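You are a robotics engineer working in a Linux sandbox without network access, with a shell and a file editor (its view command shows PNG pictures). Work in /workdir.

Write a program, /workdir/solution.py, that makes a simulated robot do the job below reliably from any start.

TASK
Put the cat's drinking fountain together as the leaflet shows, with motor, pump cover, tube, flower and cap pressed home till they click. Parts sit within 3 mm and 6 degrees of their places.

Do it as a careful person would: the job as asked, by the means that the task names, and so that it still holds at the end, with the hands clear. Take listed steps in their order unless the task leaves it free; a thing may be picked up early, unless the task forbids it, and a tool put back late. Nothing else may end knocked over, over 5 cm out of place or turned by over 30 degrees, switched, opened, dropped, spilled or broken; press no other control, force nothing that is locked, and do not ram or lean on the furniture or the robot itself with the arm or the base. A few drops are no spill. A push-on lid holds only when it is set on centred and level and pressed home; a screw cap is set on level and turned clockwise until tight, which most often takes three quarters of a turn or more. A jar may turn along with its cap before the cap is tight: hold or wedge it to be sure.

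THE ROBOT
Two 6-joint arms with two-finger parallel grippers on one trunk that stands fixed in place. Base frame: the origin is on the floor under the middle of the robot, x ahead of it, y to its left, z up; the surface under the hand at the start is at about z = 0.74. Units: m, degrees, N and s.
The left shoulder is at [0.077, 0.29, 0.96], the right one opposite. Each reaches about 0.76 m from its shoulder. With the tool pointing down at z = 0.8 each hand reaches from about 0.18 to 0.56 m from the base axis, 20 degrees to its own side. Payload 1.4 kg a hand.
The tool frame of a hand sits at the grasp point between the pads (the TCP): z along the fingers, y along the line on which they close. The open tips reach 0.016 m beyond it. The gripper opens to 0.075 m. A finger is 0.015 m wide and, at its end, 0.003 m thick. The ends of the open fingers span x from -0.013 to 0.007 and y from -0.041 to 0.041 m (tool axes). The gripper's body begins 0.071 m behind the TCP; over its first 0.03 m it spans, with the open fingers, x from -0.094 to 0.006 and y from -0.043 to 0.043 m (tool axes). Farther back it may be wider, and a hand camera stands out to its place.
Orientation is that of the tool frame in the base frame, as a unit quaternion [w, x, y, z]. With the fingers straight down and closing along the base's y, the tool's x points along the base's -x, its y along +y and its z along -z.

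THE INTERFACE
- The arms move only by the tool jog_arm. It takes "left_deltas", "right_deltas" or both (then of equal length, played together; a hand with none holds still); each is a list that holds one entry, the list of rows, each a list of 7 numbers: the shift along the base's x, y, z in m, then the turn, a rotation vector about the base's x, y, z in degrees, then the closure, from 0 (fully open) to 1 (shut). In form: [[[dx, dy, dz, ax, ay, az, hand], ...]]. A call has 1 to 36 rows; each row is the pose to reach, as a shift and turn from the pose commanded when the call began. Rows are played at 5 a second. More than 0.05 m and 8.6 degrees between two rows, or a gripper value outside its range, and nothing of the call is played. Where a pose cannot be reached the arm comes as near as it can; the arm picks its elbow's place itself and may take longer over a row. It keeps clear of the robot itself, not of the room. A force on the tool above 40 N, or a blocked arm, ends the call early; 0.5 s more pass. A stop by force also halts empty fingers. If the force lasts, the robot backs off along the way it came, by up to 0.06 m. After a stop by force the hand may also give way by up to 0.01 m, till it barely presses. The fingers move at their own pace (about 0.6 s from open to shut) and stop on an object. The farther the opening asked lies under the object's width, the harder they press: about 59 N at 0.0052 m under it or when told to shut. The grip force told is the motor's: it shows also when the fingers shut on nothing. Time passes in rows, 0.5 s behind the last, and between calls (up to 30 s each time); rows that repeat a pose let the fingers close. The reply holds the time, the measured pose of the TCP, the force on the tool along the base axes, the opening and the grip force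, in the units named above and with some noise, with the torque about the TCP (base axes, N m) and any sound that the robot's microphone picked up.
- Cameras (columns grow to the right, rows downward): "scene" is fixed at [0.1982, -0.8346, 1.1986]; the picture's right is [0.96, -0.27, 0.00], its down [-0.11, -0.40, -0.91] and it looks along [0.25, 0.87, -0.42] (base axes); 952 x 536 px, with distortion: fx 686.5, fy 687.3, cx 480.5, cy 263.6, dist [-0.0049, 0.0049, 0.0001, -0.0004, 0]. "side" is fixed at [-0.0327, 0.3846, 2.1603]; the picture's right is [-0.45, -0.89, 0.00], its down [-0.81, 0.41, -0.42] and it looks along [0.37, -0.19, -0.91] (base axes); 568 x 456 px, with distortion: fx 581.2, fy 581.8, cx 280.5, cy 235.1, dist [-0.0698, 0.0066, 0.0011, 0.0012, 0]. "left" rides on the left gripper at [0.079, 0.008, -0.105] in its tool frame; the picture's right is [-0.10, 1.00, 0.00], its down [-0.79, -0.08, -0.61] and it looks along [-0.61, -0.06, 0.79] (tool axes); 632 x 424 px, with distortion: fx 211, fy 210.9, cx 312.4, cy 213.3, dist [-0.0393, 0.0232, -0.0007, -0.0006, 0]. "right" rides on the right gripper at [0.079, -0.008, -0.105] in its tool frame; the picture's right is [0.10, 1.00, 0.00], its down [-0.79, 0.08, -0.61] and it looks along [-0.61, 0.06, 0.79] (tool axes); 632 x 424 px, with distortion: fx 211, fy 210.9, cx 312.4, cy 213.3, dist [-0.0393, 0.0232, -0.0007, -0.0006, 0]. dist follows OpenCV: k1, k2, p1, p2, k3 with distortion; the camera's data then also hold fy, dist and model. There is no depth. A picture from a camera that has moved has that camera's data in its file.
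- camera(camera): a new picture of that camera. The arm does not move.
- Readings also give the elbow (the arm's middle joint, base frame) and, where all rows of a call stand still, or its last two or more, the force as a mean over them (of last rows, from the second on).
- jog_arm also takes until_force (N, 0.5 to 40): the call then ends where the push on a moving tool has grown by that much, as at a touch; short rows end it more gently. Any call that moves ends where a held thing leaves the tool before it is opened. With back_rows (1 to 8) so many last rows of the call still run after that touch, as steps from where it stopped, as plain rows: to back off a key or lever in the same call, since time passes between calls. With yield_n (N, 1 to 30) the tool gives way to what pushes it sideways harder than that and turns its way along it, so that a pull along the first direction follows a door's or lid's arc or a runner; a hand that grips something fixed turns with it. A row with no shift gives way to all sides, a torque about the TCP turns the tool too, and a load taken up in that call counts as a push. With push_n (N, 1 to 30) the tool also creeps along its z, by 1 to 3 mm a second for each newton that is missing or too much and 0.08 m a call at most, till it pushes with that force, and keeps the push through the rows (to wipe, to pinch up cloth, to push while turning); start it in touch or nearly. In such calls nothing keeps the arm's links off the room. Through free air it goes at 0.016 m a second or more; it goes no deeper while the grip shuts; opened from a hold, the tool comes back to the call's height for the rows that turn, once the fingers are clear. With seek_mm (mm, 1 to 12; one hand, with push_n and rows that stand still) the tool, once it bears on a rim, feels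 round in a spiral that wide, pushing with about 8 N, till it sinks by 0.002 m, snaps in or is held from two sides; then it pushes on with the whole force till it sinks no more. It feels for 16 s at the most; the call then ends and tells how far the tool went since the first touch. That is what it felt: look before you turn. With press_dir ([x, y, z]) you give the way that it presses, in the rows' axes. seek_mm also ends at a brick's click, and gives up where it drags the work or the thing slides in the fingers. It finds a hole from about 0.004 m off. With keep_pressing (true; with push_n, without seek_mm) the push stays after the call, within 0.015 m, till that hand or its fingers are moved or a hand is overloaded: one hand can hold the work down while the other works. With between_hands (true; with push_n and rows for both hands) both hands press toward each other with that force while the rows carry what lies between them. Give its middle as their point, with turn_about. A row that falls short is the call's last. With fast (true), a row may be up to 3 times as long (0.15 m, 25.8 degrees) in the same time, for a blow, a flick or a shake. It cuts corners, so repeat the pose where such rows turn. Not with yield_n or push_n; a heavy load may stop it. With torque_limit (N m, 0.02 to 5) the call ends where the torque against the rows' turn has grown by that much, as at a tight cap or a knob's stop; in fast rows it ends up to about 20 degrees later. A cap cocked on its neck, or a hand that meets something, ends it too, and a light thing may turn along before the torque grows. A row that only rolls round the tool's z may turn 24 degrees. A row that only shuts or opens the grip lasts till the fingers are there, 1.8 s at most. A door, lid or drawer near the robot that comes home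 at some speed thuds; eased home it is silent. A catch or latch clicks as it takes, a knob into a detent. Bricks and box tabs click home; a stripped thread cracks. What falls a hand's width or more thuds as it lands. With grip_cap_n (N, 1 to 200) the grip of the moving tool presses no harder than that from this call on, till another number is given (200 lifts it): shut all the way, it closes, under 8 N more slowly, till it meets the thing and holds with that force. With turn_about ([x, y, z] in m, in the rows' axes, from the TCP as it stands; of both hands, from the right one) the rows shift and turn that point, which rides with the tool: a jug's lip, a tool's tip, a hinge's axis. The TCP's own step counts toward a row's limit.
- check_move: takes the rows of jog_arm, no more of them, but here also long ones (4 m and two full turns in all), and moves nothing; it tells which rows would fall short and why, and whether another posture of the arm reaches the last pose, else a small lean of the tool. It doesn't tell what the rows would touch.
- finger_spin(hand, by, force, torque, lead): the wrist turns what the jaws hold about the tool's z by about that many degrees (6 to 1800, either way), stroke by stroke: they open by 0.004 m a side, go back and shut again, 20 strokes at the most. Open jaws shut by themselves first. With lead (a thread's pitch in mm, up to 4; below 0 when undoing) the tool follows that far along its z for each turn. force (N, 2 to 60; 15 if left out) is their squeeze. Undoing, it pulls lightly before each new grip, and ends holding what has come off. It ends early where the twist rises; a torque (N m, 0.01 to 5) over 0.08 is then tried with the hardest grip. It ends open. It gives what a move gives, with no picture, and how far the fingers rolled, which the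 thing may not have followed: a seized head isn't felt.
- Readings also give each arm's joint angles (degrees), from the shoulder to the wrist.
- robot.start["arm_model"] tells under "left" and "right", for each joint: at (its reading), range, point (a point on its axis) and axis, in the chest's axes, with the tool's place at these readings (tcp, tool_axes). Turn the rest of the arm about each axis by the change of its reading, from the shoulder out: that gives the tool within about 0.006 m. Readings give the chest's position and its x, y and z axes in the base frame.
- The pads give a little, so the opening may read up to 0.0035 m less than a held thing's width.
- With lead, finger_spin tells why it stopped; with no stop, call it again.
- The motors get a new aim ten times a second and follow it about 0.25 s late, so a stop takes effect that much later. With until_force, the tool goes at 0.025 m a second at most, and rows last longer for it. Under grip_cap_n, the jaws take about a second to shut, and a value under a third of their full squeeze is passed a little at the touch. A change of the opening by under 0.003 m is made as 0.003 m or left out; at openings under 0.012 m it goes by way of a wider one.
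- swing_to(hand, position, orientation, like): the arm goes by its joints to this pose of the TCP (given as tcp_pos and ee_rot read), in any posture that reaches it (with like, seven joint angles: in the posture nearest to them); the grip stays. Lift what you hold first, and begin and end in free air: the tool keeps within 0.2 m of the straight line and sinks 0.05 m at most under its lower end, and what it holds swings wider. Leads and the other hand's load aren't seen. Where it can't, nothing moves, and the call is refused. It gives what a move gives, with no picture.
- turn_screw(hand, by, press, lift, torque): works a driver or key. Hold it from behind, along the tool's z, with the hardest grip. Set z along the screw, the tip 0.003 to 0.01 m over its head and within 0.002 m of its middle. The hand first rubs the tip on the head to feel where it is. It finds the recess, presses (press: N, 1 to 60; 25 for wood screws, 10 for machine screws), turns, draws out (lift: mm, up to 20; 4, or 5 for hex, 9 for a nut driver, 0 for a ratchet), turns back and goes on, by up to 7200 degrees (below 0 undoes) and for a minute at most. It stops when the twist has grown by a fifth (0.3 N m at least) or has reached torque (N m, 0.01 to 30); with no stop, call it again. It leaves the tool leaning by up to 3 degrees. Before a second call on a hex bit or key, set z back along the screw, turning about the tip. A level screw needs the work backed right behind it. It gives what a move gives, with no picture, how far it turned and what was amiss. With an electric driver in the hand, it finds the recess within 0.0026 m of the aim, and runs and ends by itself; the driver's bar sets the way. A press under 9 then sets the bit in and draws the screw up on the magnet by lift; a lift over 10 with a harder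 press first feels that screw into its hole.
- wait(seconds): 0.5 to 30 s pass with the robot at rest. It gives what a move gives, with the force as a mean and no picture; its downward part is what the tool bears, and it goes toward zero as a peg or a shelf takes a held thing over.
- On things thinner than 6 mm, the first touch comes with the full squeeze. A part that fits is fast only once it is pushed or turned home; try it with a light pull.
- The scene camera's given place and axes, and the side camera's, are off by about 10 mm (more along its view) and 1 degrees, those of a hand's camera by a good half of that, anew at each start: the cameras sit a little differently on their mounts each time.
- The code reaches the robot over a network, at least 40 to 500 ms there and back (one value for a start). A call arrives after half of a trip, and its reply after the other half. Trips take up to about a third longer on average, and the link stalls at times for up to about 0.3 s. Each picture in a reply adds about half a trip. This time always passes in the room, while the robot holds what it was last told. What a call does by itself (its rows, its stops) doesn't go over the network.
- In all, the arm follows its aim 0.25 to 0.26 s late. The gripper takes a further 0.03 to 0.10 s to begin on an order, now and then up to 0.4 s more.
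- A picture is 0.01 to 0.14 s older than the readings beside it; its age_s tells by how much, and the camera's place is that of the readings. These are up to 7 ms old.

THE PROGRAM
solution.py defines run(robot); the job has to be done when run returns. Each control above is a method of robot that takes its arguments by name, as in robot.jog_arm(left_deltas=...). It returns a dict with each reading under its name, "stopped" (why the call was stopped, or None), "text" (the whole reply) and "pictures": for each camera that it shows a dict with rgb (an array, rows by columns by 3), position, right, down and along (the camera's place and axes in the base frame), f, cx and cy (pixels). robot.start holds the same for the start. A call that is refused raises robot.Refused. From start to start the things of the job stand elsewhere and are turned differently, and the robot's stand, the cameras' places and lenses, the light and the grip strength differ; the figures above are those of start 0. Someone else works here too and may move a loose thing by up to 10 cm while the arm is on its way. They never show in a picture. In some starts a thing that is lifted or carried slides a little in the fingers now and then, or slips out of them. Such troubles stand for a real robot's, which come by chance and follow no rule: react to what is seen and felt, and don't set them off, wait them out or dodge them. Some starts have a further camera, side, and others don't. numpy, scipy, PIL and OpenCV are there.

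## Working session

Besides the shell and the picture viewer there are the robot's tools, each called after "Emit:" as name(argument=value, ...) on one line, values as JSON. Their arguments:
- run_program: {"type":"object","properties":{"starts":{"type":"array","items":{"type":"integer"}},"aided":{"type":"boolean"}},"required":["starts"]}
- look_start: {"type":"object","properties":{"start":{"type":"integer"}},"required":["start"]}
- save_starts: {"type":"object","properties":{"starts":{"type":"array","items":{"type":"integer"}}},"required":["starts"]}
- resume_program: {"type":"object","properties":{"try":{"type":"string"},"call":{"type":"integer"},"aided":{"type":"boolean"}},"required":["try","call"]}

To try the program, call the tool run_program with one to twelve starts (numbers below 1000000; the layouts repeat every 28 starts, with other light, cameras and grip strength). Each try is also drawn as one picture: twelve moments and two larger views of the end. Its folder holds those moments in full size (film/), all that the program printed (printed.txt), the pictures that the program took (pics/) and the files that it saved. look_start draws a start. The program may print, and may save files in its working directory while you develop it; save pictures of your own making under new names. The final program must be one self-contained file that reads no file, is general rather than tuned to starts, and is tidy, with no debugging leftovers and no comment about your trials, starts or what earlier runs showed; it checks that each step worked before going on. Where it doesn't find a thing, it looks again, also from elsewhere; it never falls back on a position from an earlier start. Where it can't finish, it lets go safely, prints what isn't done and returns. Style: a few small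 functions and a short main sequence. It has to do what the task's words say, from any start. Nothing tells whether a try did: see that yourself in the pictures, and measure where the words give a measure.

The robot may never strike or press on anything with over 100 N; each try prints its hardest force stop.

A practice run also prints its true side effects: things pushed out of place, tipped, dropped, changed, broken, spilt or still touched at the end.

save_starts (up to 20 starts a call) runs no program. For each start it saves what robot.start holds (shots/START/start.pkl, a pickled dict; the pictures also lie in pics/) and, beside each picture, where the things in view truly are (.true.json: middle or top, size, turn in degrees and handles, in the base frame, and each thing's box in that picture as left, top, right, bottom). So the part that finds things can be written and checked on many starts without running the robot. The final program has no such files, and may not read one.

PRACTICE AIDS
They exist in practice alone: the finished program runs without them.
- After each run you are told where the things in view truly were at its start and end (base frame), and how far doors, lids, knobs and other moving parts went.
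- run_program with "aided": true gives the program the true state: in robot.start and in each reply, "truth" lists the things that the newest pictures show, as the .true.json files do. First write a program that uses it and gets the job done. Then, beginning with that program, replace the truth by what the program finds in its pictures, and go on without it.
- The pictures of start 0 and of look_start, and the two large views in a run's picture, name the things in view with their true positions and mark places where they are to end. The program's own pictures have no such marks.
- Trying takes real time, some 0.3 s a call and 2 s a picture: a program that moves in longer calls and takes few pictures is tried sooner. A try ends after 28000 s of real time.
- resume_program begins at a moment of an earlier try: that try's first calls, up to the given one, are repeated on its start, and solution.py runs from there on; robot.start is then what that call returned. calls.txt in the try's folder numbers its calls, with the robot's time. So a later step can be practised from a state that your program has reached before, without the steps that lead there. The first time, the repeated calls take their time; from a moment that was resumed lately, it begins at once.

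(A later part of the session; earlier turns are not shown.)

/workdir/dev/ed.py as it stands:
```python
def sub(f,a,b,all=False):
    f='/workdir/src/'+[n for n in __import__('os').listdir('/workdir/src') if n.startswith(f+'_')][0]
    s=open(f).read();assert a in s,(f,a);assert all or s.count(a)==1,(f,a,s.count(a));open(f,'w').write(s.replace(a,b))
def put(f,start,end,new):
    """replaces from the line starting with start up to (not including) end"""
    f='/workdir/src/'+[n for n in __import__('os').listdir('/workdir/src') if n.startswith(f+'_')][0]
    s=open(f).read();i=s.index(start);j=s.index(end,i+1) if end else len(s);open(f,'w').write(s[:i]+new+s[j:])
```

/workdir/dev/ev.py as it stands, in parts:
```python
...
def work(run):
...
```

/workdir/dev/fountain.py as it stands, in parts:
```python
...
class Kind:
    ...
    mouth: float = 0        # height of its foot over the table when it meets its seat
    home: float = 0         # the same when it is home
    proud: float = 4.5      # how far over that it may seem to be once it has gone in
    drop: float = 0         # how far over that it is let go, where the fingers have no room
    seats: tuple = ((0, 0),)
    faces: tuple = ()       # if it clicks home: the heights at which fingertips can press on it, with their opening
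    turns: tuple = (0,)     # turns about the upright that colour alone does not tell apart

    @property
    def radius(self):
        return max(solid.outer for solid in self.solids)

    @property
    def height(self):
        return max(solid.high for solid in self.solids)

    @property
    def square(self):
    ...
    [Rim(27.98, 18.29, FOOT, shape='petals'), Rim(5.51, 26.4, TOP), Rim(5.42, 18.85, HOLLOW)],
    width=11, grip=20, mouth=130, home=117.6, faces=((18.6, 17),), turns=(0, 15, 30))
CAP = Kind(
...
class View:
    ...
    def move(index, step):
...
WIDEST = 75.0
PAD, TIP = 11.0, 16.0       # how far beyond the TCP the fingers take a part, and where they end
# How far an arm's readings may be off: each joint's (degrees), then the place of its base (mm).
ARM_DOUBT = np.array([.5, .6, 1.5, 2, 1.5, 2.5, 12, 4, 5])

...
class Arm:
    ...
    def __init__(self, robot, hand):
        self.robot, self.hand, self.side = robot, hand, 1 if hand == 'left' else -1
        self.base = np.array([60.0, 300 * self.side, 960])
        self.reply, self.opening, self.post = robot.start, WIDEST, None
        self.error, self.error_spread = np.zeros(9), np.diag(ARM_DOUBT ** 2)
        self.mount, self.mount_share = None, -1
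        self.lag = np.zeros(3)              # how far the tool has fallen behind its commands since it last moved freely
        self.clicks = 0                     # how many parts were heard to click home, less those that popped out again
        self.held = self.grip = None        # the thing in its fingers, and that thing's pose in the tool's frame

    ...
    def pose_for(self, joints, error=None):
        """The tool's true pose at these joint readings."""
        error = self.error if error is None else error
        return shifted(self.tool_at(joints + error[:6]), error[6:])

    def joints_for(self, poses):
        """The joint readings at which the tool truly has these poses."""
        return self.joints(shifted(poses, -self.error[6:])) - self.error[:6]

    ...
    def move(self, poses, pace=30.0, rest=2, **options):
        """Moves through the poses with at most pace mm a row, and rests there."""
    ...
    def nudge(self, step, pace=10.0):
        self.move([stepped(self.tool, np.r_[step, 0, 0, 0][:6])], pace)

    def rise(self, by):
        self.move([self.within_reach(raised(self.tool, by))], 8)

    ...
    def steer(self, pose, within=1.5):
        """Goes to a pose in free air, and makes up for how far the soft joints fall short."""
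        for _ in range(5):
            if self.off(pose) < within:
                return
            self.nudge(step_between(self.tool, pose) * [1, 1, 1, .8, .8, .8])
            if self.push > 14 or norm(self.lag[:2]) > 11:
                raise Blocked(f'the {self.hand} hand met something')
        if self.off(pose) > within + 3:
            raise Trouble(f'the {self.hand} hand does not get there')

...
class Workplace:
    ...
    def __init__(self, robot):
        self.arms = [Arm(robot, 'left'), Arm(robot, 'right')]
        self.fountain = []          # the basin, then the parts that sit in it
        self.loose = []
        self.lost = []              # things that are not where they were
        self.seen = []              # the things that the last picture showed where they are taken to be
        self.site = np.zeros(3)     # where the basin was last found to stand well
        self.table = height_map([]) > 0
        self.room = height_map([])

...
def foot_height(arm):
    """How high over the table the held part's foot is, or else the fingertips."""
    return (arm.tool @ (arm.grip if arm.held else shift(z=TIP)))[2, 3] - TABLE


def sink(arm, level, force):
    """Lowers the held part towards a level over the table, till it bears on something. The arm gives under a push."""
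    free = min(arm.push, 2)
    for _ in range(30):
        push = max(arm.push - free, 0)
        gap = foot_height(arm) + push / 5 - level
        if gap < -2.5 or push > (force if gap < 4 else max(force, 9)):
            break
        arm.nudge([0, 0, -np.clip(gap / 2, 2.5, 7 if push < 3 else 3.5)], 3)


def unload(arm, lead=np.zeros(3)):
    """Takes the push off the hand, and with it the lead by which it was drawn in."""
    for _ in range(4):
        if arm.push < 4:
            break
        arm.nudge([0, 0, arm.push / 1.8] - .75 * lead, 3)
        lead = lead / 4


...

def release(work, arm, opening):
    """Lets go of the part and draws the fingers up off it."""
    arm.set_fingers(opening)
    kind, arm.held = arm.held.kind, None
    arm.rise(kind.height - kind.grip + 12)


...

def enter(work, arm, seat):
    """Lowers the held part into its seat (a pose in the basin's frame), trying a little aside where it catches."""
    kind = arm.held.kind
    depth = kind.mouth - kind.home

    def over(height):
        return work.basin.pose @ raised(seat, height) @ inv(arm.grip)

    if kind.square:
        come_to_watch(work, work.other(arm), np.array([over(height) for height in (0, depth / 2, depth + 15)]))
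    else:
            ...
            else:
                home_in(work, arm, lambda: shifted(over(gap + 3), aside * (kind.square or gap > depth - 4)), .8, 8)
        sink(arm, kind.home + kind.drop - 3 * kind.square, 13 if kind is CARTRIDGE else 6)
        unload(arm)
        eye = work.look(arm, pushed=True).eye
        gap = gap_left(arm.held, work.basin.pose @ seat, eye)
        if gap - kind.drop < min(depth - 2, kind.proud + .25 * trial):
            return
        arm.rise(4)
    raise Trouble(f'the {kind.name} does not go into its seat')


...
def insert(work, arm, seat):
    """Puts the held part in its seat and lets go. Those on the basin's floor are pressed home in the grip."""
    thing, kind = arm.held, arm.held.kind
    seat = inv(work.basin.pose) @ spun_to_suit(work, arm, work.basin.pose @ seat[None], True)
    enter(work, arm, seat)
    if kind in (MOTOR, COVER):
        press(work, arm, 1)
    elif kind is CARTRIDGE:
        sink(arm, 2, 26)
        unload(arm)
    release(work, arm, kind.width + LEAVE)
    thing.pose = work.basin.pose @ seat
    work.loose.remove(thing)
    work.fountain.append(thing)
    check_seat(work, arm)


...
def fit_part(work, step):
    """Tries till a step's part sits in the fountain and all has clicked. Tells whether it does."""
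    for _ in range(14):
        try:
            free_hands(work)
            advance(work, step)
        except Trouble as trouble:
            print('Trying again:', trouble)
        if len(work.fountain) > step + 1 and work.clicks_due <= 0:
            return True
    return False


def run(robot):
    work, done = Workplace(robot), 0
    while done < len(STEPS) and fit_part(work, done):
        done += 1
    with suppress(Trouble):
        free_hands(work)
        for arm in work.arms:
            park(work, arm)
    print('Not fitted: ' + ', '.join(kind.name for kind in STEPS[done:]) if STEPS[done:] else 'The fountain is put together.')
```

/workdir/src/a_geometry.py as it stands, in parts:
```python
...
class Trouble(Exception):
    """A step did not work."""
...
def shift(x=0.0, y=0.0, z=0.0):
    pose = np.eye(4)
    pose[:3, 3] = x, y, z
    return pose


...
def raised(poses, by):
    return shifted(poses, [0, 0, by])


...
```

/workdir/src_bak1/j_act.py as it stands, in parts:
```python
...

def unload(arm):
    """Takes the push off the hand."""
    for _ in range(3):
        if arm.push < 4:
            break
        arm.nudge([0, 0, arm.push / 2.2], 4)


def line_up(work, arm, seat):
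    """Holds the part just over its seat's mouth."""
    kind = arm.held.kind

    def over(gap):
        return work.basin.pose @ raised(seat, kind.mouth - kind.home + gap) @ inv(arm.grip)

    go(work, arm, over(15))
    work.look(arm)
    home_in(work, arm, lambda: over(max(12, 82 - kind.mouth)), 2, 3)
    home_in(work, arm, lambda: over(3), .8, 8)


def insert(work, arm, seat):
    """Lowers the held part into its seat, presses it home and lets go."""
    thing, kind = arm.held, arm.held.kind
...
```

```bash
cd /workdir/dev; ./q 026_start55 292 360 130; ./q 026_start55 299 301 500 | tail -2
```

```text
#292 @l [-0.4 0.9 -0.7 0.1 -0.1 0.1] basi 762/74
#292 NEXT_MOVE cartridge[478.2 -56. 761.2] None
#292 plan left lean 20 r 545 joints [41. 61. 55. 41. 89. -4.] to [50. 0. 8.] True
#292 PICK left cartridge[478.2 -56. 761.2] [-2.7 2.7 49.1]
#293 l travel [473. -52.1 821.1] L[2.1 0.3 -0.8] F -0.2 w 30.8 
#294 l set_fingers [473. -52. 819.9] L[0. 0. 1.2] F 0.4 w 43.9 
#295 @l [0.5 1.4 -0.9 0.4 -0.2 0.1] 
#296 l steer [476.7 -54.6 814.6] L[-1. 0.4 0.9] F 0.2 w 43.9 
#297 @l [0.3 0.5 0. 0.3 -0.1 0.1] 
#298 l steer [475.7 -54.6 788.7] L[-1. 0.8 1.5] F 0.1 w 43.9 
#299 @l [0.1 0. -0.4 0.3 -0.1 0.] 
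#300 l set_fingers [475.8 -54.6 788.4] L[-1. 0.8 1.4] F -0.0 w 26.4 
#301 l pick [475.6 -53.9 807.2] L[0. 0. 0.] F -1.0 w 0.0 e[0. 1.5 -19.2] f19.0/0 t0.3/0 stopped in row 5 (left hand): the hthing l
#301 TROUBLE Trouble the left arm was stopped
#301 LET_GO left
#302 l let_go [474.9 -53.5 805.7] L[0.7 -0.4 1.5] F -0.0 w 0.0 e[0.7 1.1 -17.7] f17.5/0 t0.3/0
#302 LOSE cartridge [477.2 -55.7 778.5] true off [1.8 -0.3 -17.5]
#302 RELEASE left 16.0
#303 l set_fingers [476.3 -53.9 807.5] L[-0.7 0. -0.3] F 0.1 w 16.0 e[-0.6 1.5 -19.5] f19.3/0 t0.3/0
#304 l release [476. -54.3 827.2] L[-0.4 0.4 2.] F -1.0 w 16.0 
#306 l travel [303.2 413.3 972.2] L[1.1 1.2 -0.2] F 0.5 w 16.0 
#307 r travel [432.8 -83.2 941.] L[-0.1 1.4 -1.] F -0.5 w 75.0 
#308 @r [-0.8 -0.6 0.1 -0.2 -0.3 -0.2] basi 398/89
#308 NEXT_MOVE cartridge[476.9 -54.7 761.] None
#308 plan left lean 20 r 544 joints [42. 60. 56. 40. 89. -4.] to [50. 0. 8.] True
#308 PICK left cartridge[476.9 -54.7 761.] [-2.7 2.7 49.1]
#309 r travel [301.9 -413.1 969.4] L[2.8 -1. 0.6] F -0.1 w 75.0 
#311 l travel [474.7 -52.1 819.] L[-0.5 0.1 -0.] F 0.2 w 16.0 
#312 l set_fingers [474.5 -51.9 818.1] L[0.2 -0.2 1.] F 0.1 w 44.0 
#313 @l [-0. 0.1 0.2 0.2 -0.1 -0.] 
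#314 l steer [474.8 -51.6 814.6] L[0.4 -0.7 0.5] F 0.0 w 44.0 
#315 @l [-0.2 -0.2 0.2 0.1 -0.1 0.] 
#316 l steer [475.3 -51.9 789.8] L[0.2 -0.9 -0.3] F 0.8 w 44.0 
#317 @l [-0.3 -0.3 0.3 0.1 -0.1 -0.] trid 87/66
#318 l set_fingers [474.6 -52.6 790.1] L[0.7 -0.6 -0.4] F 2.3 w 26.2 
#319 l pick [474.7 -51.2 806.8] L[0.6 -2. 3.] F -1.3 w 26.2 e[-0.1 0.6 -1.] f16.7/16 t0.4/0
#320 @l [-0.8 -0.4 -1.1 0.2 0. -0.1] h0.69 e[0.4 1. 0.7] f15.1/16 t0.4/0 
#320 INSERT left [50. 0. 8.]
#320 ENTER left [50. 0. 8.]
#321 l travel [501.1 254.4 883.2] L[-0.1 -2. 0.] F -0.1 w 26.2 e[2.1 -1.2 2.1] f92.7/95 t0.8/1
#322 @l [2.5 -0.9 2.5 -0. -0.1 0.1] h0.96 e[-1.7 -0.8 -2.2] f96.9/95 t2.1/1 basi 454/79
#323 l steer [500.1 255.4 871.] L[-0. -0.7 -0.3] F -0.3 w 26.2 e[-1. -1.9 -1.5] f82.2/81 t0.7/2
#324 @l [0.3 -0.1 0.8 0. -0.1 0.] h0.96 e[-1.4 -2. -2.3] f83.0/81 t0.7/2 basi 454/83
#325 l steer [499.4 254.5 807.8] L[-0. -0.6 0.7] F 0.7 w 26.2 e[-1.6 -1. -2.3] f19.1/17 t0.2/2
#326 @l [0.1 0.6 0.2 0.1 -0. -0.] h0.67 e[-1.4 -2.2 -2.8] f19.5/17 t0.3/2 basi 305/88
#327 l steer [499.8 253.6 808.] L[-0.1 -0.1 1.2] F -0.3 w 26.2 e[-1.7 -1.6 -2.9] f19.5/17 t0.2/2
#328 @l [-0.1 0.3 -0.2 0.1 -0. -0.] h0.89 e[-1.6 -2.3 -2.9] f19.5/17 t0.2/2 basi 299/87
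#328 SINK left 8 13
#329 l sink [499.7 253.3 806.1] L[-0. 0.5 -2.7] F 6.5 w 26.2 e[-0.5 -1.6 -1.1] f17.7/16 t0.3/2
#330 l sink [499.7 253. 805.1] L[-0. 0.8 -5.2] F 10.3 w 26.2 e[-0.4 -1.2 -0.2] f16.8/16 t0.5/3
#331 l sink [499.5 253.6 804.4] L[0.2 0.1 -8.] F 14.0 w 26.2 e[-0.3 -1.7 -0.5] f16.1/15 t0.7/3
#332 l unload [499.7 252.9 806.] L[-0. 0.9 -1.9] F 3.5 w 26.2 e[-0.5 -1. -1.1] f17.7/16 t0.6/3
#333 @l [0.2 0.6 0.8 0.1 -0.1 0.] h0.88 e[-1.1 -2.4 -2.1] f18.6/16 t0.5/3 basi 301/86
#334 l enter [500. 253.2 808.7] L[-0.1 1.2 0.2] F -0.6 w 26.2 e[-1.2 -3.2 -4.] f20.5/16 t0.3/3
#335 l steer [499.1 252.1 810.3] L[0.1 0.3 -0.1] F -0.7 w 26.2 e[-1.9 -3. -3.5] f22.0/18 t1.0/3
#336 l steer [499.2 250.5 809.2] L[0.2 1. 0.5] F -0.8 w 26.2 e[-2.2 -2.7 -3.4] f21.0/17 t0.5/2
#337 l steer [499.4 251.2 810.4] L[0.1 1. -0.] F -0.6 w 26.2 e[-1.6 -3.4 -3.6] f22.1/18 t0.3/2
#338 @l [-0.3 -0.6 -1.3 -0. 0.1 0.] h0.55 e[-1.1 -2.1 -1.5] f20.0/18 t0.5/2 basi 316/88
#339 l steer [498.6 251.8 809.8] L[0.8 0.9 1.] F -1.0 w 26.2 e[-1.5 -3.2 -2.1] f20.6/19 t0.7/2
#340 l steer [499.7 251.6 811.] L[0.4 1. 0.7] F -0.9 w 26.2 e[-1.7 -3. -1.4] f21.9/20 t0.6/2
#341 @l [-0.1 -0.5 -0. 0. -0.1 0.] h0.71 e[-1.6 -2. -1.3] f21.8/20 t0.7/2 basi 322/87
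#342 l steer [499.7 252.5 811.] L[-0.2 0.5 0.4] F -0.7 w 26.2 e[-1.8 -2.5 -1.4] f21.9/20 t0.6/2
#343 l steer [499.6 252.2 810.5] L[-0.7 0.5 0.6] F -0.5 w 26.2 e[-1.7 -1.4 -1.8] f21.3/20 t0.3/2
#344 @l [0.1 0.5 -0. -0.1 0. -0.] h0.81 e[-1.9 -2.4 -1.7] f21.2/20 t0.4/2 basi 310/78
#345 l steer [498.7 252. 810.5] L[-0.4 0.2 1.] F -0.6 w 26.2 e[-0.9 -1.6 -0.7] f21.2/20 t0.4/2
#346 @l [0.1 0.3 0.4 -0.1 -0. 0.] h0.74 e[-1.2 -2.3 -1.2] f21.6/20 t0.5/2 basi 313/87
#347 l steer [499.2 250.4 811.8] L[-0.7 1.2 -0.] F -0.4 w 26.2 e[-1.7 -2.4 -2.] f22.5/21 t0.4/2
#348 l steer [499.7 251.4 811.3] L[-1.6 1. -0.4] F 0.1 w 26.2 e[-2.1 -4.2 -1.5] f21.9/20 t0.7/2
#349 l steer [497.1 251.3 809.2] L[0.1 0.9 1.2] F -0.7 w 26.2 e[-1.6 -2.3 -2.5] f19.9/18 t0.4/2
#350 l steer [499.9 251.1 811.6] L[-1. 1.2 0.3] F -0.4 w 26.2 e[-1.7 -3.1 -1.8] f22.2/21 t0.2/2
#351 l steer [499.9 251.5 811.] L[-2.1 0.9 0.1] F 0.2 w 26.2 e[-1.3 -4.4 -1.3] f21.7/20 t0.6/2
#352 @l [0. -0.8 -0.1 0. -0.2 -0.] h0.71 e[-1.2 -2.8 -1.3] f21.7/20 t0.6/2 basi 321/81
#353 l steer [497.5 252.5 809.3] L[-0.9 0.6 1.5] F -0.5 w 26.2 e[-1.7 -2.6 -2.7] f20.1/18 t0.8/2
#354 l steer [498.4 252. 810.2] L[-0.6 0.8 2.1] F -0.6 w 26.2 e[-1.8 -2.1 -1.5] f20.9/19 t0.5/2
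#355 @l [-0.3 -0.1 -0.2 -0. 0. 0.] h0.82 e[-1.3 -1.9 -1.2] f20.6/19 t0.6/2 basi 317/87
#356 l steer [498.8 252.3 811.2] L[-0.7 0.8 1.7] F -1.1 w 26.2 e[-1.2 -2.2 -2.4] f21.8/20 t0.4/2
#357 @l [-0.2 -0.1 -0.4 0.1 0. 0.] h0.84 e[-0.9 -2.2 -2.1] f21.4/20 t0.4/2 basi 313/88
#357 SINK left 8 13
#358 l sink [498.2 251. 806.9] L[-0.3 2. -1.3] F -0.3 w 26.2 e[-0.6 -1. -1.2] f17.6/16 t0.3/2
#359 l sink [498.2 250.8 805.4] L[-0.2 2.2 -4.6] F 7.7 w 26.2 e[-0.5 -0.9 0.3] f16.1/16 t0.3/2
#360 l sink [498. 250.8 804.4] L[-0. 2.2 -7.1] F 15.1 w 26.2 e[-0.4 -0.6 1.3] f15.1/16 t0.6/3
#301 TROUBLE Trouble the left arm was stopped
#301 LET_GO left
```

```bash
cd /workdir/dev; ./q 026_start29 559 625 130; ./q 026_start29 625 735 130 | grep -A5 SINK | grep -v SINK | grep "unload"; grep "check\|seated" ../runs/026_start29/trace.txt | sed -n 1,8p | cut -c1-170
```

```text
#559 @r [0.5 -1.3 -1. 0.1 0.1 -0.2] basi 440/72
#559 seated tube off [-0.2 0.4 -0.2] ([0.794, 0.87], 0, 123.0) -89.0 check 56/0.91 3.0 [0.9 1.3 3.5 0.3 0.2 -0.] due 0
#559 NEXT_MOVE cartridge[470.9 -107. 772.4] None
#559 plan right lean 10 r 453 joints [26. 49. 75. 51. 81. -61.] to [50. 0. 8.] True
#559 PICK right cartridge[470.9 -107. 772.4] [-1.7 -1. 48.8]
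#560 r travel [472.3 -110. 887.7] L[-0.8 -0.3 0.5] F 0.5 w 37.4 
#561 r set_fingers [473.2 -109.7 889.5] L[-0.9 -0.3 -1.8] F -0.6 w 43.7 
#562 @r [-0.9 1.5 0.1 0.3 0.1 0.1] basi 603/72
#563 r steer [470.7 -110. 825.8] L[-0.3 -0.6 -2.4] F 0.7 w 43.7 
#564 @r [0.3 -0.2 0.4 0.1 -0.1 0.] basi 446/81 hold 108/66
#565 r steer [470.8 -110. 799.2] L[-0.1 -0.7 -1.4] F 0.5 w 43.7 
#566 @r [0.1 -0.4 0.3 -0.2 -0.1 0.] basi 356/71
#567 r set_fingers [470.9 -110.1 799.2] L[-0.1 -1. -1.1] F 0.7 w 26.5 
#568 r pick [469.7 -109.2 814.6] L[1.1 -1.9 3.5] F -4.7 w 26.5 e[-0. -0.9 0.4] f26.6/27 t1.3/0
#569 @r [-0.2 -0.1 -1.3 0. 0. -0.] h0.76 e[0.4 -1.3 2.4] f24.6/27 t1.7/0 basi 290/87 hold 133/63
#569 INSERT right [50. 0. 8.]
#569 ENTER right [50. 0. 8.]
#570 r travel [471.1 -113.7 891.5] L[0.4 -0.4 -0.2] F -0.1 w 26.5 e[-0.7 -0.5 3.2] f102.8/106 t0.7/1
#571 @r [-0.3 0.8 -0. 0.2 -0.1 0.] h0.62 e[-0.3 -1.4 3.5] f102.5/106 t1.5/1 basi 464/71
#572 r steer [470.9 -114.4 870.8] L[-0.3 0.6 -0.1] F -0.2 w 26.5 e[-0.4 -1.4 3.1] f81.9/85 t0.5/0
#573 @r [-0.2 -0.3 0.2 -0. 0. 0.] h0.84 e[-0.3 -0.7 2.4] f82.6/85 t1.4/0 basi 445/69
#574 r steer [469.2 -112.9 810.5] L[0.9 0.2 -2.1] F 0.3 w 26.5 e[1.4 -1.1 2.8] f22.2/25 t0.1/1
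#575 r steer [470.5 -113.7 806.8] L[0.9 0.6 -0.5] F 0.6 w 26.5 e[1.2 -1.5 3.5] f18.5/21 t0.4/2
#576 r steer [471.4 -113.1 808.] L[-0.1 0.4 -0.] F -0.6 w 26.5 e[1.2 -1.2 3.3] f19.7/22 t0.5/2
#577 r steer [470.9 -113.3 807.9] L[-0.6 0.4 0.5] F -0.4 w 26.5 e[0.7 -2. 2.4] f19.6/22 t0.5/2
#578 @r [0.6 -0.4 0.8 -0.3 -0.1 -0.] h0.84 e[-0.1 -1.2 2.] f20.0/22 t1.8/2 basi 293/81 hold 146/60
#579 r steer [470.2 -111.1 810.5] L[-0.6 -0.8 -1.] F -0.0 w 26.5 e[1.2 -2.3 2.3] f21.7/24 t0.9/1
#580 r steer [470. -112.1 808.5] L[-0.5 -1. -0.5] F 0.1 w 26.5 e[0.5 -2.2 3.3] f19.7/22 t0.7/1
#581 @r [0.6 -0.7 0.3 -0.1 -0. -0.1] h0.83 e[-0.3 -1.5 2.8] f20.2/22 t1.8/1 basi 288/82 hold 122/65
#582 r steer [470.6 -111.6 808.5] L[-1. -1.1 -0.2] F 0.0 w 26.5 e[-0.3 -1.2 2.2] f19.8/22 t0.9/0
#583 r steer [468.6 -112.2 807.5] L[0.4 -0.5 1.1] F -0.7 w 26.5 e[-0.3 -1.3 2.2] f18.8/20 t0.5/1
#584 r steer [471.2 -111.7 809.4] L[-0.7 -0.5 0.6] F -0.2 w 26.5 e[-1. -1. 2.3] f20.7/23 t0.7/1
#585 r steer [469.2 -111.5 807.9] L[0.1 -0.7 1.5] F -0.8 w 26.5 e[0. -2.1 1.8] f19.2/21 t0.4/1
#586 r steer [469. -112.1 809.1] L[1.1 -0.3 1.2] F -0.9 w 26.5 e[-0.8 -1.5 1.6] f20.4/22 t0.4/1
#587 @r [-0.1 -0.3 -0.4 -0.1 -0. -0.] h0.84 e[-0.5 -1.6 1.9] f20.2/22 t1.0/1 basi 288/82 hold 91/68
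#588 r steer [470.8 -111.6 811.2] L[0.6 -0.4 -1.3] F -0.5 w 26.5 e[0.6 -1.2 2.4] f22.6/25 t0.8/1
#589 r steer [469.6 -112.6 807.7] L[1.3 0.4 -0.3] F -1.0 w 26.5 e[-0.1 -1.1 1.9] f19.1/21 t0.6/1
#590 r steer [470.9 -111. 808.7] L[0.7 -0.3 -0.3] F -0.5 w 26.5 e[0.4 -1.7 2.9] f20.1/22 t0.5/1
#591 r steer [470.7 -111.1 808.7] L[0.3 -1. -0.2] F -0.1 w 26.5 e[0.7 -1.6 2.9] f20.1/22 t0.5/1
#592 r steer [469.4 -112.3 807.6] L[1.2 -0.4 0.9] F -0.8 w 26.5 e[0. -1.4 2.] f19.0/21 t0.5/1
#593 @r [-0.1 0.3 -0.2 -0. -0. 0.] h0.93 e[0.1 -1.9 2.1] f18.9/21 t0.8/1 basi 287/82
#594 r steer [469.6 -111.9 808.6] L[1.9 -0.3 0.9] F -1.0 w 26.5 e[-0.2 -1.9 2.] f20.1/22 t0.7/1
#595 r steer [472. -111.2 810.4] L[0.2 -1. -0.8] F -0.3 w 26.5 e[0.4 -1.6 3.2] f21.8/24 t0.4/2
#596 r steer [469.6 -113.2 806.8] L[0.9 0.4 1.1] F -0.8 w 26.5 e[-0. -1.5 2.8] f18.3/20 t0.6/2
#597 r steer [469.7 -111.6 808.8] L[1.5 0.1 1.] F -1.1 w 26.5 e[0.6 -2.3 1.8] f20.3/22 t0.6/1
#598 r steer [471.1 -111.8 809.6] L[0.7 0. 0.] F -0.2 w 26.5 e[0.2 -1.1 3.] f21.1/23 t0.6/1
#599 @r [-0.1 -0. 0.2 0.1 -0. 0.] h0.78 e[0.5 -1.1 2.7] f21.3/23 t0.7/1 basi 292/81
#599 SINK right 8 13
#600 r sink [471. -112.2 804.5] L[0.7 0.4 -1.3] F 0.3 w 26.5 e[0.5 -0.7 3.] f16.0/18 t0.7/1
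#601 r sink [471.1 -111.8 802.5] L[0.6 0.1 -3.4] F 5.3 w 26.5 e[0.4 -1.1 3.] f14.0/16 t0.7/1
#602 r sink [471.2 -112.3 801.6] L[0.5 0.6 -6.] F 11.1 w 26.5 e[0.3 -0.5 3.9] f13.1/16 t0.5/2
#603 r sink [471.1 -112.9 801.] L[0.6 1.2 -8.9] F 12.5 w 26.5 e[0.3 0.1 4.5] f12.5/16 t0.4/2
#604 r sink [470.8 -112.6 800.] L[0.9 0.9 -11.4] F 17.6 w 26.5 e[0.6 -0.1 5.6] f11.5/16 t0.3/2
#605 r unload [471.5 -112.6 802.] L[0.2 0.9 -3.6] F 5.4 w 26.5 e[-0.1 -0.1 3.6] f13.5/16 t0.3/2
#606 r unload [472.2 -112.3 803.2] L[-0.5 0.5 -1.8] F -0.5 w 26.5 e[-0.8 -0.4 2.4] f14.7/17 t0.4/2
#607 @r [-0.5 1. 0.2 -0. -0.1 0.1] h1.00 e[-0.3 -1.8 2.2] f14.9/17 t0.5/2 basi 289/82
#608 r enter [471.2 -111.2 804.7] L[-0.1 0.5 0.9] F -1.2 w 26.5 e[0.2 -1.7 1.9] f16.2/17 t0.4/2
#609 r steer [470.4 -110.3 808.7] L[-0.4 0.6 -0.7] F -0.2 w 26.5 e[1.1 -1.7 2.9] f20.2/22 t0.6/2
#610 r steer [469.8 -109.9 807.8] L[-0.2 0.3 -1.4] F 0.2 w 26.5 e[0.7 -3.1 2.8] f19.3/21 t0.5/2
#611 @r [0.5 -0.7 0. 0. 0. -0.1] h0.82 e[0.2 -1.8 2.7] f19.3/21 t0.4/2 basi 288/83
#612 r steer [469.7 -110.6 805.4] L[0.1 1.1 0.2] F -0.7 w 26.5 e[0.7 -1.9 2.1] f16.9/18 t0.5/2
#613 r steer [470. -109.3 806.2] L[0.1 0.6 1.1] F -1.2 w 26.5 e[0.4 -2.3 2.3] f17.7/19 t0.6/2
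#614 r steer [470.3 -110.4 806.9] L[-0.2 1.2 1.2] F -1.0 w 26.5 e[0.1 -1.2 1.6] f18.4/20 t0.6/2
#615 r steer [469. -109. 807.5] L[0.8 0.4 0.8] F -0.9 w 26.5 e[0.4 -2.5 2.] f19.0/20 t0.5/2
#616 r steer [469.9 -109.3 808.3] L[0.9 -0. -0.5] F -0.5 w 26.5 e[0.4 -1.2 2.2] f19.8/21 t0.6/2
#617 @r [0.2 -0.3 -0.5 0.1 0. -0.1] h0.80 e[0.2 -1.1 2.7] f19.4/21 t0.5/2 basi 288/83
#617 SINK right 8 13
#618 r sink [470.6 -109.4 802.3] L[0.5 -0.2 -0.7] F 0.1 w 26.5 e[-0.3 -1.3 3.2] f13.9/16 t0.5/2
#619 r sink [471.2 -109.6 800.5] L[-0.1 -0. -1.9] F 1.4 w 26.5 e[0.2 -1.1 3.] f12.0/14 t0.4/2
#620 r sink [471. -109.5 799.6] L[0.1 -0.1 -3.5] F 6.7 w 26.5 e[0.4 -1.2 3.9] f11.1/14 t0.4/2
#621 r sink [470.7 -110. 798.4] L[0.4 0.4 -4.8] F 9.1 w 26.5 e[0.7 -0.7 4.1] f10.0/13 t0.5/2
#622 r sink [470.4 -109.8 798.] L[0.7 0.2 -6.9] F 11.9 w 26.5 e[1. -0.9 4.5] f9.5/13 t0.4/2
#623 r sink [470.1 -109.4 797.4] L[1. -0.2 -8.8] F 15.4 w 26.5 e[1.3 -1.3 5.1] f8.9/13 t0.4/2
#624 r unload [471.4 -110. 799.5] L[-0.3 0.4 -2.3] F 2.0 w 26.5 e[-0. -0.7 3.] f11.1/13 t0.6/2
#625 @r [-0.4 0.4 0.6 0. -0.1 0.] h1.00 e[0.6 -1.5 2.4] f11.7/13 t0.8/2 basi 286/80
#660 r unload [470.3 -114.6 802.9] L[-0. -0.3 -1.2] F 0.8 w 26.5 e[-0.1 -1.6 2.6] f14.5/16 t0.6/2
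#672 r unload [471.8 -111.3 802.4] L[-0.6 -0.3 -1.9] F -0.0 w 26.5 e[-0.7 0.2 3.2] f13.9/16 t0.4/3
#685 r unload [469.6 -111.9 802.2] L[-0.1 -0.6 -1.8] F 4.2 w 26.5 e[0.6 -1.2 3.3] f13.8/16 t0.4/2
#713 r unload [470. -115.2 801.3] L[0.4 0.3 -2.3] F 2.9 w 26.5 e[0.3 -0.9 4.2] f12.9/16 t0.6/2
#731 r unload [470. -112.2 803.9] L[-1.1 0.2 -0.9] F 0.1 w 26.5 e[0.1 -0.9 1.6] f15.5/17 t0.4/2
#156  seated motor off [ 0.1  0.  -0.3] ([0.748, 0.778], 0, 179.0) -89.0 check 118/0.67 0.4 [ 0.5  1.1 -0.8  1.2 -0.4 -0. ] due 0
#201  seated rotor off [-1.  -0.  -0.2] ([0.76, 0.789], 0, -14.0) -89.0 check 90/0.94 0.4 [-0.1 -0.5 -0.2 -0.3 -0.1  0.1] due 0
#249  seated pump cover off [ 0.  -0.  -0.2] ([0.772, 0.806], 0, -15.0) -89.0 check 118/0.71 0.1 [-0.1  0.2  0.1  0.6  0.6  0. ] due 0
#296  seated sleeve off [-1.   1.  -0.1] ([0.755, 0.787], 0, -125.0) -89.0 check 141/0.81 0.0 [ 0.  -0.2  0.1 -0.7 -0.2  0. ] due 0
#404  seated tube off [-0.4  0.2  1.8] ([0.796, 0.872], 0, 123.0) -89.0 check 167/0.89 0.4 [-0.  -0.2  1.7  0.  -1.  -0. ] due 1
#559  seated tube off [-0.2  0.4 -0.2] ([0.794, 0.87], 0, 123.0) -89.0 check 56/0.91 3.0 [ 0.9  1.3  3.5  0.3  0.2 -0. ] due 0
#791  seated tube off [-0.1  0.6 -0.2] ([0.794, 0.87], 0, 123.0) -89.0 check 56/0.93 2.8 [-0.2  1.3  3.4  0.7 -0.2 -0. ] due 0
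#837  seated cartridge off [ 1.2 -0.1  0.3] ([0.748, 0.791], 1, 102.0) -89.0 check 18/1.00 0.6 [ 0.4 -0.1  0.2  0.4  0.6  0. ] due 0
```

```bash
cd /workdir/dev; ./q 026_start29 535 559 130 | grep -v "steer"; ./q 026_start29 625 650 130| grep -v "steer"; ./q 026_start29 815 837 130 | grep -v steer
```

```text
#535 r enter [469.6 -112.6 806.1] L[-0.3 -0.2 0.4] F -0.8 w 26.5 e[-0.4 0.2 -0.8] f18.7/18 t0.4/1
#537 @r [0.3 -0.9 -0.3 -0. -0. -0.1] h0.86 e[0.5 0.9 0.4] f19.6/20 t0.3/1 basi 288/83
#543 @r [-0.2 0.4 -0.1 -0. -0. 0.] h0.96 e[-0.4 0.7 0.5] f19.5/20 t0.4/1 basi 289/85
#543 SINK right 8 13
#544 r sink [470.5 -109.8 802.8] L[-0. -0.7 -2.2] F 0.1 w 26.5 e[-0. 0.5 0.6] f15.4/15 t0.3/1
#545 r sink [470.1 -110. 801.4] L[0.3 -0.5 -4.5] F 6.2 w 26.5 e[0.3 0.7 1.] f14.0/15 t0.3/1
#546 r sink [470.6 -110.4 799.1] L[-0.2 -0.1 -5.7] F 8.2 w 26.5 e[0.8 1.1 1.3] f11.7/13 t0.3/1
#547 r sink [470. -109.9 798.4] L[0.4 -0.7 -7.7] F 13.9 w 26.5 e[1.4 0.6 2.] f11.0/13 t0.3/1
#548 r unload [471. -110.7 799.6] L[-0.6 0.1 -1.2] F 0.5 w 26.5 e[0.4 1.4 0.8] f12.2/13 t0.3/1
#549 @r [-0.1 0.1 0.6 -0. -0.1 0.] h1.00 e[0.4 1.1 0.1] f12.9/13 t0.4/1 basi 286/84
#549 SINK right 2 26
#550 r sink [470.7 -110.5 799.2] L[-0.3 0. -5.7] F 10.2 w 26.5 e[0.7 1. 1.1] f11.9/13 t0.4/1
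#551 r sink [470.2 -110.7 798.7] L[0.2 0.2 -8.7] F 13.9 w 26.5 e[1.2 1.2 1.6] f11.4/13 t0.5/0
#552 r sink [470. -110.2 797.9] L[0.4 -0.3 -11.4] F 17.2 w 26.5 e[1.4 0.7 2.4] f10.6/13 t0.5/0
#553 r sink [469.4 -110. 797.] L[1. -0.5 -14.] F 22.6 w 26.5 e[2. 0.5 3.3] f9.7/13 t0.6/0
#554 r sink [469. -110. 796.1] L[1.4 -0.5 -16.5] F 27.7 w 26.5 e[2.5 0.4 4.3] f8.7/13 t0.7/0
#555 r unload [470. -109.8 799.] L[0.4 -0.7 -4.1] F 7.9 w 26.5 e[1.4 0.2 1.3] f11.7/13 t0.8/0
#556 r unload [470.3 -109.6 800.2] L[0.1 -0.9 -0.9] F 0.7 w 26.5 e[1.1 -0. 0.1] f12.9/13 t0.8/0
#556 RELEASE right 38
#557 r set_fingers [471. -108.6 800.4] L[-0.6 -1.9 -1.1] F 1.2 w 37.4 e[0.4 -1. -0.1] f13.1/13 t0.6/0
#558 r release [469.9 -109.4 820.7] L[0.4 -1. 0.6] F -0.8 w 37.4 
#559 @r [0.5 -1.3 -1. 0.1 0.1 -0.2] basi 440/72
#559 seated tube off [-0.2 0.4 -0.2] ([0.794, 0.87], 0, 123.0) -89.0 check 56/0.91 3.0 [0.9 1.3 3.5 0.3 0.2 -0.] due 0
#559 NEXT_MOVE cartridge[470.9 -107. 772.4] None
#559 plan right lean 10 r 453 joints [26. 49. 75. 51. 81. -61.] to [50. 0. 8.] True
#559 PICK right cartridge[470.9 -107. 772.4] [-1.7 -1. 48.8]
#625 @r [-0.4 0.4 0.6 0. -0.1 0.] h1.00 e[0.6 -1.5 2.4] f11.7/13 t0.8/2 basi 286/80
#626 r enter [471. -109.8 800.8] L[-0.3 0.6 1.1] F -3.3 w 26.5 e[0.5 -1.3 1.8] f12.3/13 t0.8/2
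#632 @r [0.2 -0.4 -0.5 -0. -0.1 -0.] h0.81 e[0.5 -1.7 2.] f16.1/17 t0.4/2 basi 288/82
#638 @r [-0.2 0.3 0.3 -0.1 0.1 0.] h1.00 e[-0.1 -1.5 1.9] f18.1/20 t1.2/1 basi 290/81
#644 @r [0.6 -0.7 -0.4 0. -0. -0.1] h0.78 e[-0.1 -1.7 1.9] f16.2/17 t0.6/2 basi 284/80
#650 @r [-0.8 1. 0.4 -0.1 0. 0.1] h1.00 e[0.2 -1.4 2.4] f17.7/20 t1.4/1 basi 291/78
#815 @r [0.8 -1. 0.5 -0.4 -0.1 -0.1] h0.92 e[-0.5 -1.2 2.9] f21.2/23 t1.2/1 basi 289/77 hold 265/52
#817 @r [0. 0. 0.1 -0.3 -0. -0.] h0.92 e[0. -1.2 2.5] f20.6/22 t1.5/1 basi 287/77 hold 263/52
#817 SINK right 8 13
#818 r sink [469.9 -111.2 800.] L[1.3 0.5 1.] F 0.1 w 26.5 e[-0.5 -1.4 2.2] f13.9/15 t1.5/1
#819 r sink [469.5 -110.8 798.7] L[1.7 0.1 -0.7] F 4.6 w 26.5 e[-0.1 -1.8 2.5] f12.6/15 t1.5/1
#820 r sink [469.2 -110.4 797.8] L[2. -0.3 -2.6] F 7.2 w 26.5 e[0.2 -1.1 3.4] f11.7/14 t1.3/1
#821 r sink [470.3 -111.3 795.4] L[0.9 0.6 -2.7] F 7.5 w 26.5 e[0.1 -0.2 2.8] f9.3/12 t1.4/1
#822 r sink [469.9 -111.4 794.7] L[1.3 0.7 -4.6] F 11.8 w 26.5 e[0.5 -0.1 3.5] f8.6/12 t1.4/1
#823 r sink [469.6 -110.8 793.9] L[1.6 0.1 -6.3] F 14.2 w 26.5 e[0.8 -0.7 4.3] f7.8/11 t1.3/1
#824 r unload [470.2 -110.6 795.7] L[1. -0.1 -0.2] F 2.9 w 26.5 e[0.2 -0.9 2.5] f9.6/11 t1.4/1
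#825 @r [0.2 -0.1 -0. -0.1 -0.1 -0.] h1.00 e[-0. -0.7 2.1] f10.0/11 t1.4/1 basi 273/75 hold 178/49
#825 SINK right 2 26
#826 r sink [470.8 -111.7 794.9] L[0.7 0.9 -3.4] F 5.9 w 26.5 e[-0.4 0.3 2.9] f9.2/11 t1.3/1
#827 r sink [470.4 -111.4 794.2] L[1.1 0.6 -6.2] F 12.7 w 26.5 e[0.1 -0. 3.6] f8.5/11 t1.4/1
#828 r sink [470.6 -111.7 791.1] L[0.9 0.9 -6.7] F 15.5 w 26.5 e[-0.2 0.2 3.7] f5.4/9 t1.5/1
#829 r sink [470.1 -111.2 790.2] L[1.4 0.4 -8.8] F 18.4 w 26.5 e[0.3 -0.3 4.6] f4.5/8 t1.5/1
#830 r sink [470. -110.9 789.2] L[1.5 0.1 -10.7] F 20.9 w 26.5 e[0.4 -0.5 4.6] f3.5/8 t1.4/1
#831 r sink [470.2 -111.4 788.8] L[1.3 0.6 -13.] F 24.2 w 26.5 e[0.2 -0.1 5.] f3.1/8 t1.5/1
#832 r sink [469.6 -111.8 787.8] L[1.9 1. -14.8] F 28.2 w 26.5 e[0.9 0.4 6.] f2.1/8 t1.4/1
#833 r unload [471.4 -111.5 791.2] L[0.1 0.7 -2.4] F 7.5 w 26.5 e[-0. 0. 2.6] f5.5/8 t1.5/1
#834 r unload [471.3 -110.8 792.3] L[0.2 0. 0.7] F 0.9 w 26.5 e[0.1 -0.7 1.5] f6.6/8 t1.5/1
#834 RELEASE right 38
#835 r set_fingers [470.9 -111.1 790.7] L[0.6 0.3 2.3] F 1.5 w 38.6 e[0.4 -0.4 3.1] f5.0/8 t1.5/1
#836 r release [470.6 -111.7 811.9] L[0.9 0.9 3.1] F -0.8 w 38.6 
#837 @r [-0.7 0.2 0. -0.1 0.2 0.1] basi 407/72 hold 160/62
#837 seated cartridge off [1.2 -0.1 0.3] ([0.748, 0.791], 1, 102.0) -89.0 check 18/1.00 0.6 [0.4 -0.1 0.2 0.4 0.6 0.] due 0
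#837 NEXT_MOVE float[456.2 -404.8 748.8] None
#837 plan right lean 20 r 406 joints [-15. 37. 108. 14. 91. 3.] to [-50. 0. 8.] True
#837 PICK right float[456.2 -404.8 748.8] [-3.6 1. 25.1]
```

```bash
cd /workdir/dev; cat c7.py; python c7.py 2>&1 | tail -32 | cut -c1-200
```

```text
import re,glob
for f in sorted(glob.glob('../runs/02[0-4]*/trace.txt')):
    L=open(f).read().split('\n');kind=None;buf=None
    for l in L:
        m=re.search(r'PICK +\w+ (\w+)',l)
        if m:kind=m.group(1)
        if kind!='cartridge':continue
        if re.search(r'SINK \w+ (8|5|7)\b',l) or (' SINK ' in l and ' 0.0 ' not in l):buf=[f.split('/')[2],l[:22]];z=99;continue
        m=re.search(r'jog . (sink|press|unload).* F (\S+) .*foot \S+/(\d+) tilt \S+/(\d+)',l)
        if buf and m:z=int(m.group(3));buf.append('%s%.0fN@%dt%s'%(m.group(1)[0]*(m.group(1)!='sink'),float(m.group(2)),z,m.group(4)))
        elif buf and 'look' in l:
            if 5<z<14:print(*buf[:2],*buf[2:][-9:])
            buf=None
021_start12 #269 SINK right 8 28 15N@10t1 18N@10t1 22N@10t1 23N@10t1 26N@10t1 28N@10t1 u14N@10t1 u4N@10t1 u3N@10t1
021_start4 #407 SINK left 8 28 3N@17t0 7N@17t0 14N@17t1 18N@15t4 21N@13t8 4N@9t12
021_start4 #459 SINK left 8 28 20N@9t1 23N@9t1 24N@9t1 26N@9t1 28N@9t1 28N@9t1 u16N@9t1 u9N@9t1 u2N@9t1
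021_start8 #335 SINK left 8 28 10N@9t1 13N@8t1 16N@8t0 19N@8t0 22N@8t0 24N@8t0 28N@8t0 u11N@8t0 u4N@8t0
024_start29 #520 SINK right 8 13 -0N@16t2 4N@15t2 7N@14t2 8N@12t2 12N@11t2 u3N@11t2
024_start29 #571 SINK right 8 13 2N@17t1 6N@14t1 8N@12t1 12N@12t1 14N@12t1 u4N@12t1 u1N@12t1
024_start29 #648 SINK right 8 13 -0N@16t1 4N@15t1 7N@14t1 7N@14t1 7N@12t1 13N@12t1 u2N@12t1
024_start37 #440 SINK right 8 13 2N@15t0 4N@14t0 6N@12t0 10N@12t0 11N@11t0 12N@9t0 14N@9t0 u5N@9t0 u2N@9t0
024_start4 #474 SINK left 8 13 0N@16t0 5N@15t0 5N@14t0 9N@12t0 11N@12t0 11N@11t0 14N@9t0 u5N@9t0 u2N@9t0
024_start42 #385 SINK right 8 13 0N@13t1 0N@10t1 4N@8t1 8N@8t1 8N@8t1 12N@8t1 13N@8t1 u5N@8t0 u1N@8t0
024_start44 #382 SINK right 8 13 2N@15t1 3N@12t1 7N@12t1 7N@11t1 8N@9t1 10N@9t1 14N@8t1 u2N@8t1
024_start49 #768 SINK left 8 13 4N@16t2 7N@16t2 5N@13t4 6N@10t4 6N@9t3 8N@8t3 11N@8t3 13N@8t3 u4N@8t3
024_start54 #554 SINK left 8 13 4N@15t1 6N@14t1 6N@12t1 11N@12t1 12N@11t1 14N@8t1 u3N@8t1
024_start55 #321 SINK left 8 13 1N@15t2 6N@14t2 7N@13t2 9N@11t2 13N@11t2 u-1N@11t2
```

```bash
cd /workdir; rm -rf src_bak3; cp -r src src_bak3; cd dev; cat > e1.py <<'E'
from ed import *
sub('e','''PAD, TIP = 11.0, 16.0       # how far beyond the TCP the fingers take a part, and where they end
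''','''PAD, TIP = 11.0, 16.0       # how far beyond the TCP the fingers take a part, and where they end
WRIST_GIVE = 5.7            # degrees for each newton metre
''')
sub('e','''        self.clicks = 0  ''','''        self.bracing = np.zeros(6)          # how far the joints are told to go on, against a push
        self.clicks = 0  ''')
put('e','''    @property
    def drift(self):''','''    @property
    def holds''','')
sub('e','''                self.lag = np.zeros(3)
                raise Trouble(f'the {self.hand} arm was stopped')''','''                self.lag, self.bracing = np.zeros(3), np.zeros(6)
                raise Trouble(f'the {self.hand} arm was stopped')''')
sub('e','''    def rise(self, by):''','''    def bear(self, down, push):
        """Goes down by a step, with the soft wrist braced against a push: it would give way, and shove sideways."""
        joints, before = self.joints_for(self.tool), self.bracing
        levers = np.degrees(((self.pose_for(joints + np.eye(6)) - self.tool) @ shift(z=TIP))[:, 2, 3]) / 1000
        self.bracing = -WRIST_GIVE * max(push, 0) * levers * [0, 0, 0, 1, 1, 0]
        self.move([raised(self.pose_for(joints + self.bracing - before), -down)], 3)

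    def relax(self):
        """Stops pushing sideways."""
        if norm(self.lag[:2]) > 4:
            self.nudge(-self.lag * [1, 1, 0])

    def rise(self, by):''')
sub('e','''            if self.push > 14 or norm(self.lag[:2]) > 11:
''','''            if self.push > 14 or norm(self.lag[:2]) > 8:
                self.relax()
''')
sub('j','''        arm.nudge([0, 0, -np.clip(gap / 2, 2.5, 7 if push < 3 else 3.5)], 3)
''','''        arm.bear(np.clip(gap / 2, 2.5, 7 if push < 3 else 3.5), push if push > 4 and arm.held else 0)
''')
put('j','def unload(','def release(','''def unload(arm):
    """Takes the push off the hand."""
    for _ in range(4):
        if arm.push < 8:
            break
        arm.bear(-arm.push / 2.2, .3 * arm.push)
    if arm.push > 4 or arm.bracing.any():
        arm.bear(-max(arm.push, 0) / 1.8, 0)
    arm.relax()


def press(work, arm, more=0):
    """Pushes straight down till the fountain's parts have clicked, and so many more. It gives up where it slides off."""
    lowest = foot_height(arm) - 12
    for _ in range(36):
        if work.clicks_due + more <= 0 or arm.push > 33 or foot_height(arm) + arm.push / 5 < lowest:
            break
        arm.bear(2.5, arm.push * (arm.push > 4))
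    work.full_presses += arm.push > 33
    unload(arm)


''')
sub('j','''            return
        arm.rise(4)
''','''            return
        # Steered while it sticks on the tube, a part would lever the pump cover out.
        clear_by = max(depth + 1 - gap, 0) * (kind in (FLOWER, CAP))
        arm.rise(clear_by + 4)
        gap += clear_by
''')
sub('j','''    enter(work, arm, seat)
    if kind in''','''    enter(work, arm, seat)
    work.full_presses *= not kind.clicks
    if kind in''')
sub('j','''        sink(arm, 2, 26)
''','''        sink(arm, 2, 26)
        for twist in (5, -10, 5):
            arm.nudge([0, 0, 0, 0, 0, twist])
''')
sub('h','''        self.table = height''','''        self.full_presses = 0       # how often the newest part that clicks was pressed with the full force
        self.table = height''')
sub('k','''    """Tries till a step's part sits in the fountain and all has clicked. Tells whether it does."""''','''    """Tries till a step's part sits in the fountain and all has clicked, or goes no deeper. Tells whether it does."""''')
sub('k','''and work.clicks_due <= 0:''','''and (work.clicks_due <= 0 or work.full_presses >= 3):''')
sub('k','''    print('Not fitted: ' + ', '.join(kind.name for kind in STEPS[done:]) if STEPS[done:] else 'The fountain is put together.')''','''    if STEPS[done:]:
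        print('Not fitted:', ', '.join(kind.name for kind in STEPS[done:]))
    elif work.clicks_due > 0:
        print('All parts are fitted and pressed, but one click was not heard.')
    else:
        print('The fountain is put together.')''')
sub('b','''mouth=130, home=117.6, faces''','''mouth=130, home=117.6, proud=6.3, faces''')
E
python e1.py; python -c "import lab"; python mock.py 0 3 | tail -5; cat mock.py | head -60; cat ../src/a_geometry.py
```

```text
The fountain is put together.
0 430 calls 22s
The fountain is put together.
3 473 calls 34s
# logic-only dry run: ideal arm, no pictures
from t11 import *
import wrap,io,random
class R:
    Refused=RuntimeError
    def __init__(s,st):s.start=st;s.o={k:v for k,v in st.items() if k!='pictures'};s.o['text']='';s.w=None;s.depth=0
    def camera(s,camera):return dict(s.o,text='')
    def jog_arm(s,**kw):
        h='left' if 'left_deltas' in kw else 'right';rows=np.array(kw[h+'_deltas'][0]);a=s.w.arms[h=='right'];assert len(rows)<=36
        d=np.diff(np.r_[np.zeros((1,7)),rows],axis=0);assert norm(d[:,:3],axis=1).max()<.05
        T=stepped(reading(s.o,h),rows[-1,:6]*[1000,1000,1000,1,1,1]);o=s.o=dict(s.o,text='',stopped=None)
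        o[h+'_tcp_pos']=T[:3,3]/1000;o[h+'_ee_rot']=Rotation.from_matrix(T[:3,:3]).as_quat(scalar_first=True)
        tip=apply(T,np.array([0,0,PAD]));near=[t for t in s.w.things if norm(apply(t.pose,np.array([0,0,t.kind.grip+7]))-tip)<12]
        o[h+'_width']=max(75*(1-rows[-1,6]),a.held.kind.width-1.5 if a.held else near[0].kind.width-1.5 if near else 0)/1000
        st=__import__('inspect').stack(0)
        if any(f.function=='press' for f in st) and not any(f.function=='press_on' and f.frame.f_locals['thing'].kind is F.CARTRIDGE for f in st):o['text']='heard: snap'
        return o
def look(w,arm,pushed=False):
    w.seen=list(w.things);arm.held_share=1
    if arm.held:arm.held.pose=arm.tool@arm.grip
    return types.SimpleNamespace(eye=arm.tool[:3,3]+100)
for i in map(int,sys.argv[1:]):
    w=world(i);r=R(w.arms[0].robot.start);r.w=w;P=wrap.Proxy(r,out=None)
    if i==int(sys.argv[1]):
        F.Workplace.look=look;F.fit=lambda v,b,*a,**k:{t:Match(50,1) for x in b for t in x.things};F.survey=lambda w:None;F.search=lambda w:None;W=F.Workplace
        wrap.instrument(F,P,open('mock.txt','w'))
    for a in w.arms:a.robot=P
    F.Workplace=lambda robot:w
    for k in w.missing():w.loose.append(Thing(k,free_places(w,Thing(k,w.basin.pose),w.ground())[0]))
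    t0=time.time();F.run(P);print(i,P.n,'calls %.0fs'%(time.time()-t0))
    F.Workplace=W
"""Put the cat's drinking fountain together, step by step as its leaflet shows.

The hand cameras find each part by colour and outline. The arms' readings are some millimetres
off, so every grasp and every insertion is aimed from pictures that show the part together with
the fingers or with its seat. Lengths are in millimetres and poses are 4 x 4 matrices.
"""
import re
from collections import namedtuple
from contextlib import suppress
from dataclasses import dataclass
from functools import cache
from itertools import product

import cv2
import numpy as np
from numpy.linalg import inv, norm
from scipy import ndimage
from scipy.optimize import least_squares
from scipy.spatial.distance import cdist
from scipy.spatial.transform import Rotation

TABLE = 740.0


class Trouble(Exception):
    """A step did not work."""


class Blocked(Trouble):
    """A hand has met something on its way."""


class Moved(Trouble):
    """A thing is elsewhere than was planned for."""


# ---------------------------------------------------------------- poses

def shift(x=0.0, y=0.0, z=0.0):
    pose = np.eye(4)
    pose[:3, 3] = x, y, z
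    return pose


def turn(axis, degrees):
    """The turn about an axis ('x', 'y' or 'z'), or one for each of many angles."""
    angle = np.radians(degrees)
    i, j = {'x': (1, 2), 'y': (2, 0), 'z': (0, 1)}[axis]
    pose = np.tile(np.eye(4), np.shape(angle) + (1, 1))
    pose[..., i, i] = pose[..., j, j] = np.cos(angle)
    pose[..., j, i], pose[..., i, j] = np.sin(angle), -np.sin(angle)
    return pose


def twist(step):
    """The pose that is shifted by step[:3] and turned by step[3:] (a rotation vector, degrees)."""
    pose = shift(*step[:3])
    pose[:3, :3] = Rotation.from_rotvec(step[3:], degrees=True).as_matrix()
    return pose


def step_between(start, end):
    """The shift and the turn (a rotation vector, degrees) that lead from one pose to another."""
    rotation = Rotation.from_matrix(end[:3, :3] @ start[:3, :3].T)
    return np.r_[end[:3, 3] - start[:3, 3], rotation.as_rotvec(degrees=True)]


def shifted(poses, by):
    poses = np.array(poses)
    poses[..., :3, 3] += by
    return poses


def raised(poses, by):
    return shifted(poses, [0, 0, by])


def stepped(pose, step):
    """The pose after a shift and a turn about its own origin, both in the base frame."""
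    result = shifted(pose, step[:3])
    result[:3, :3] = twist(step)[:3, :3] @ pose[:3, :3]
    return result


def apply(pose, points):
    return points @ np.swapaxes(pose[..., :3, :3], -1, -2) + (pose[:3, 3] if pose.ndim == 2 else pose[..., None, :3, 3])


def unit(vectors):
    return vectors / (norm(vectors, axis=-1, keepdims=True) + 1e-12)


def angle_of(y, x):
    return np.degrees(np.arctan2(y, x))


def pointing(heading, lean):
    """The tool's orientation: fingers down, leaning forward along a heading, closing level."""
    return turn('z', heading) @ turn('y', 180.0 - np.asarray(lean))
```

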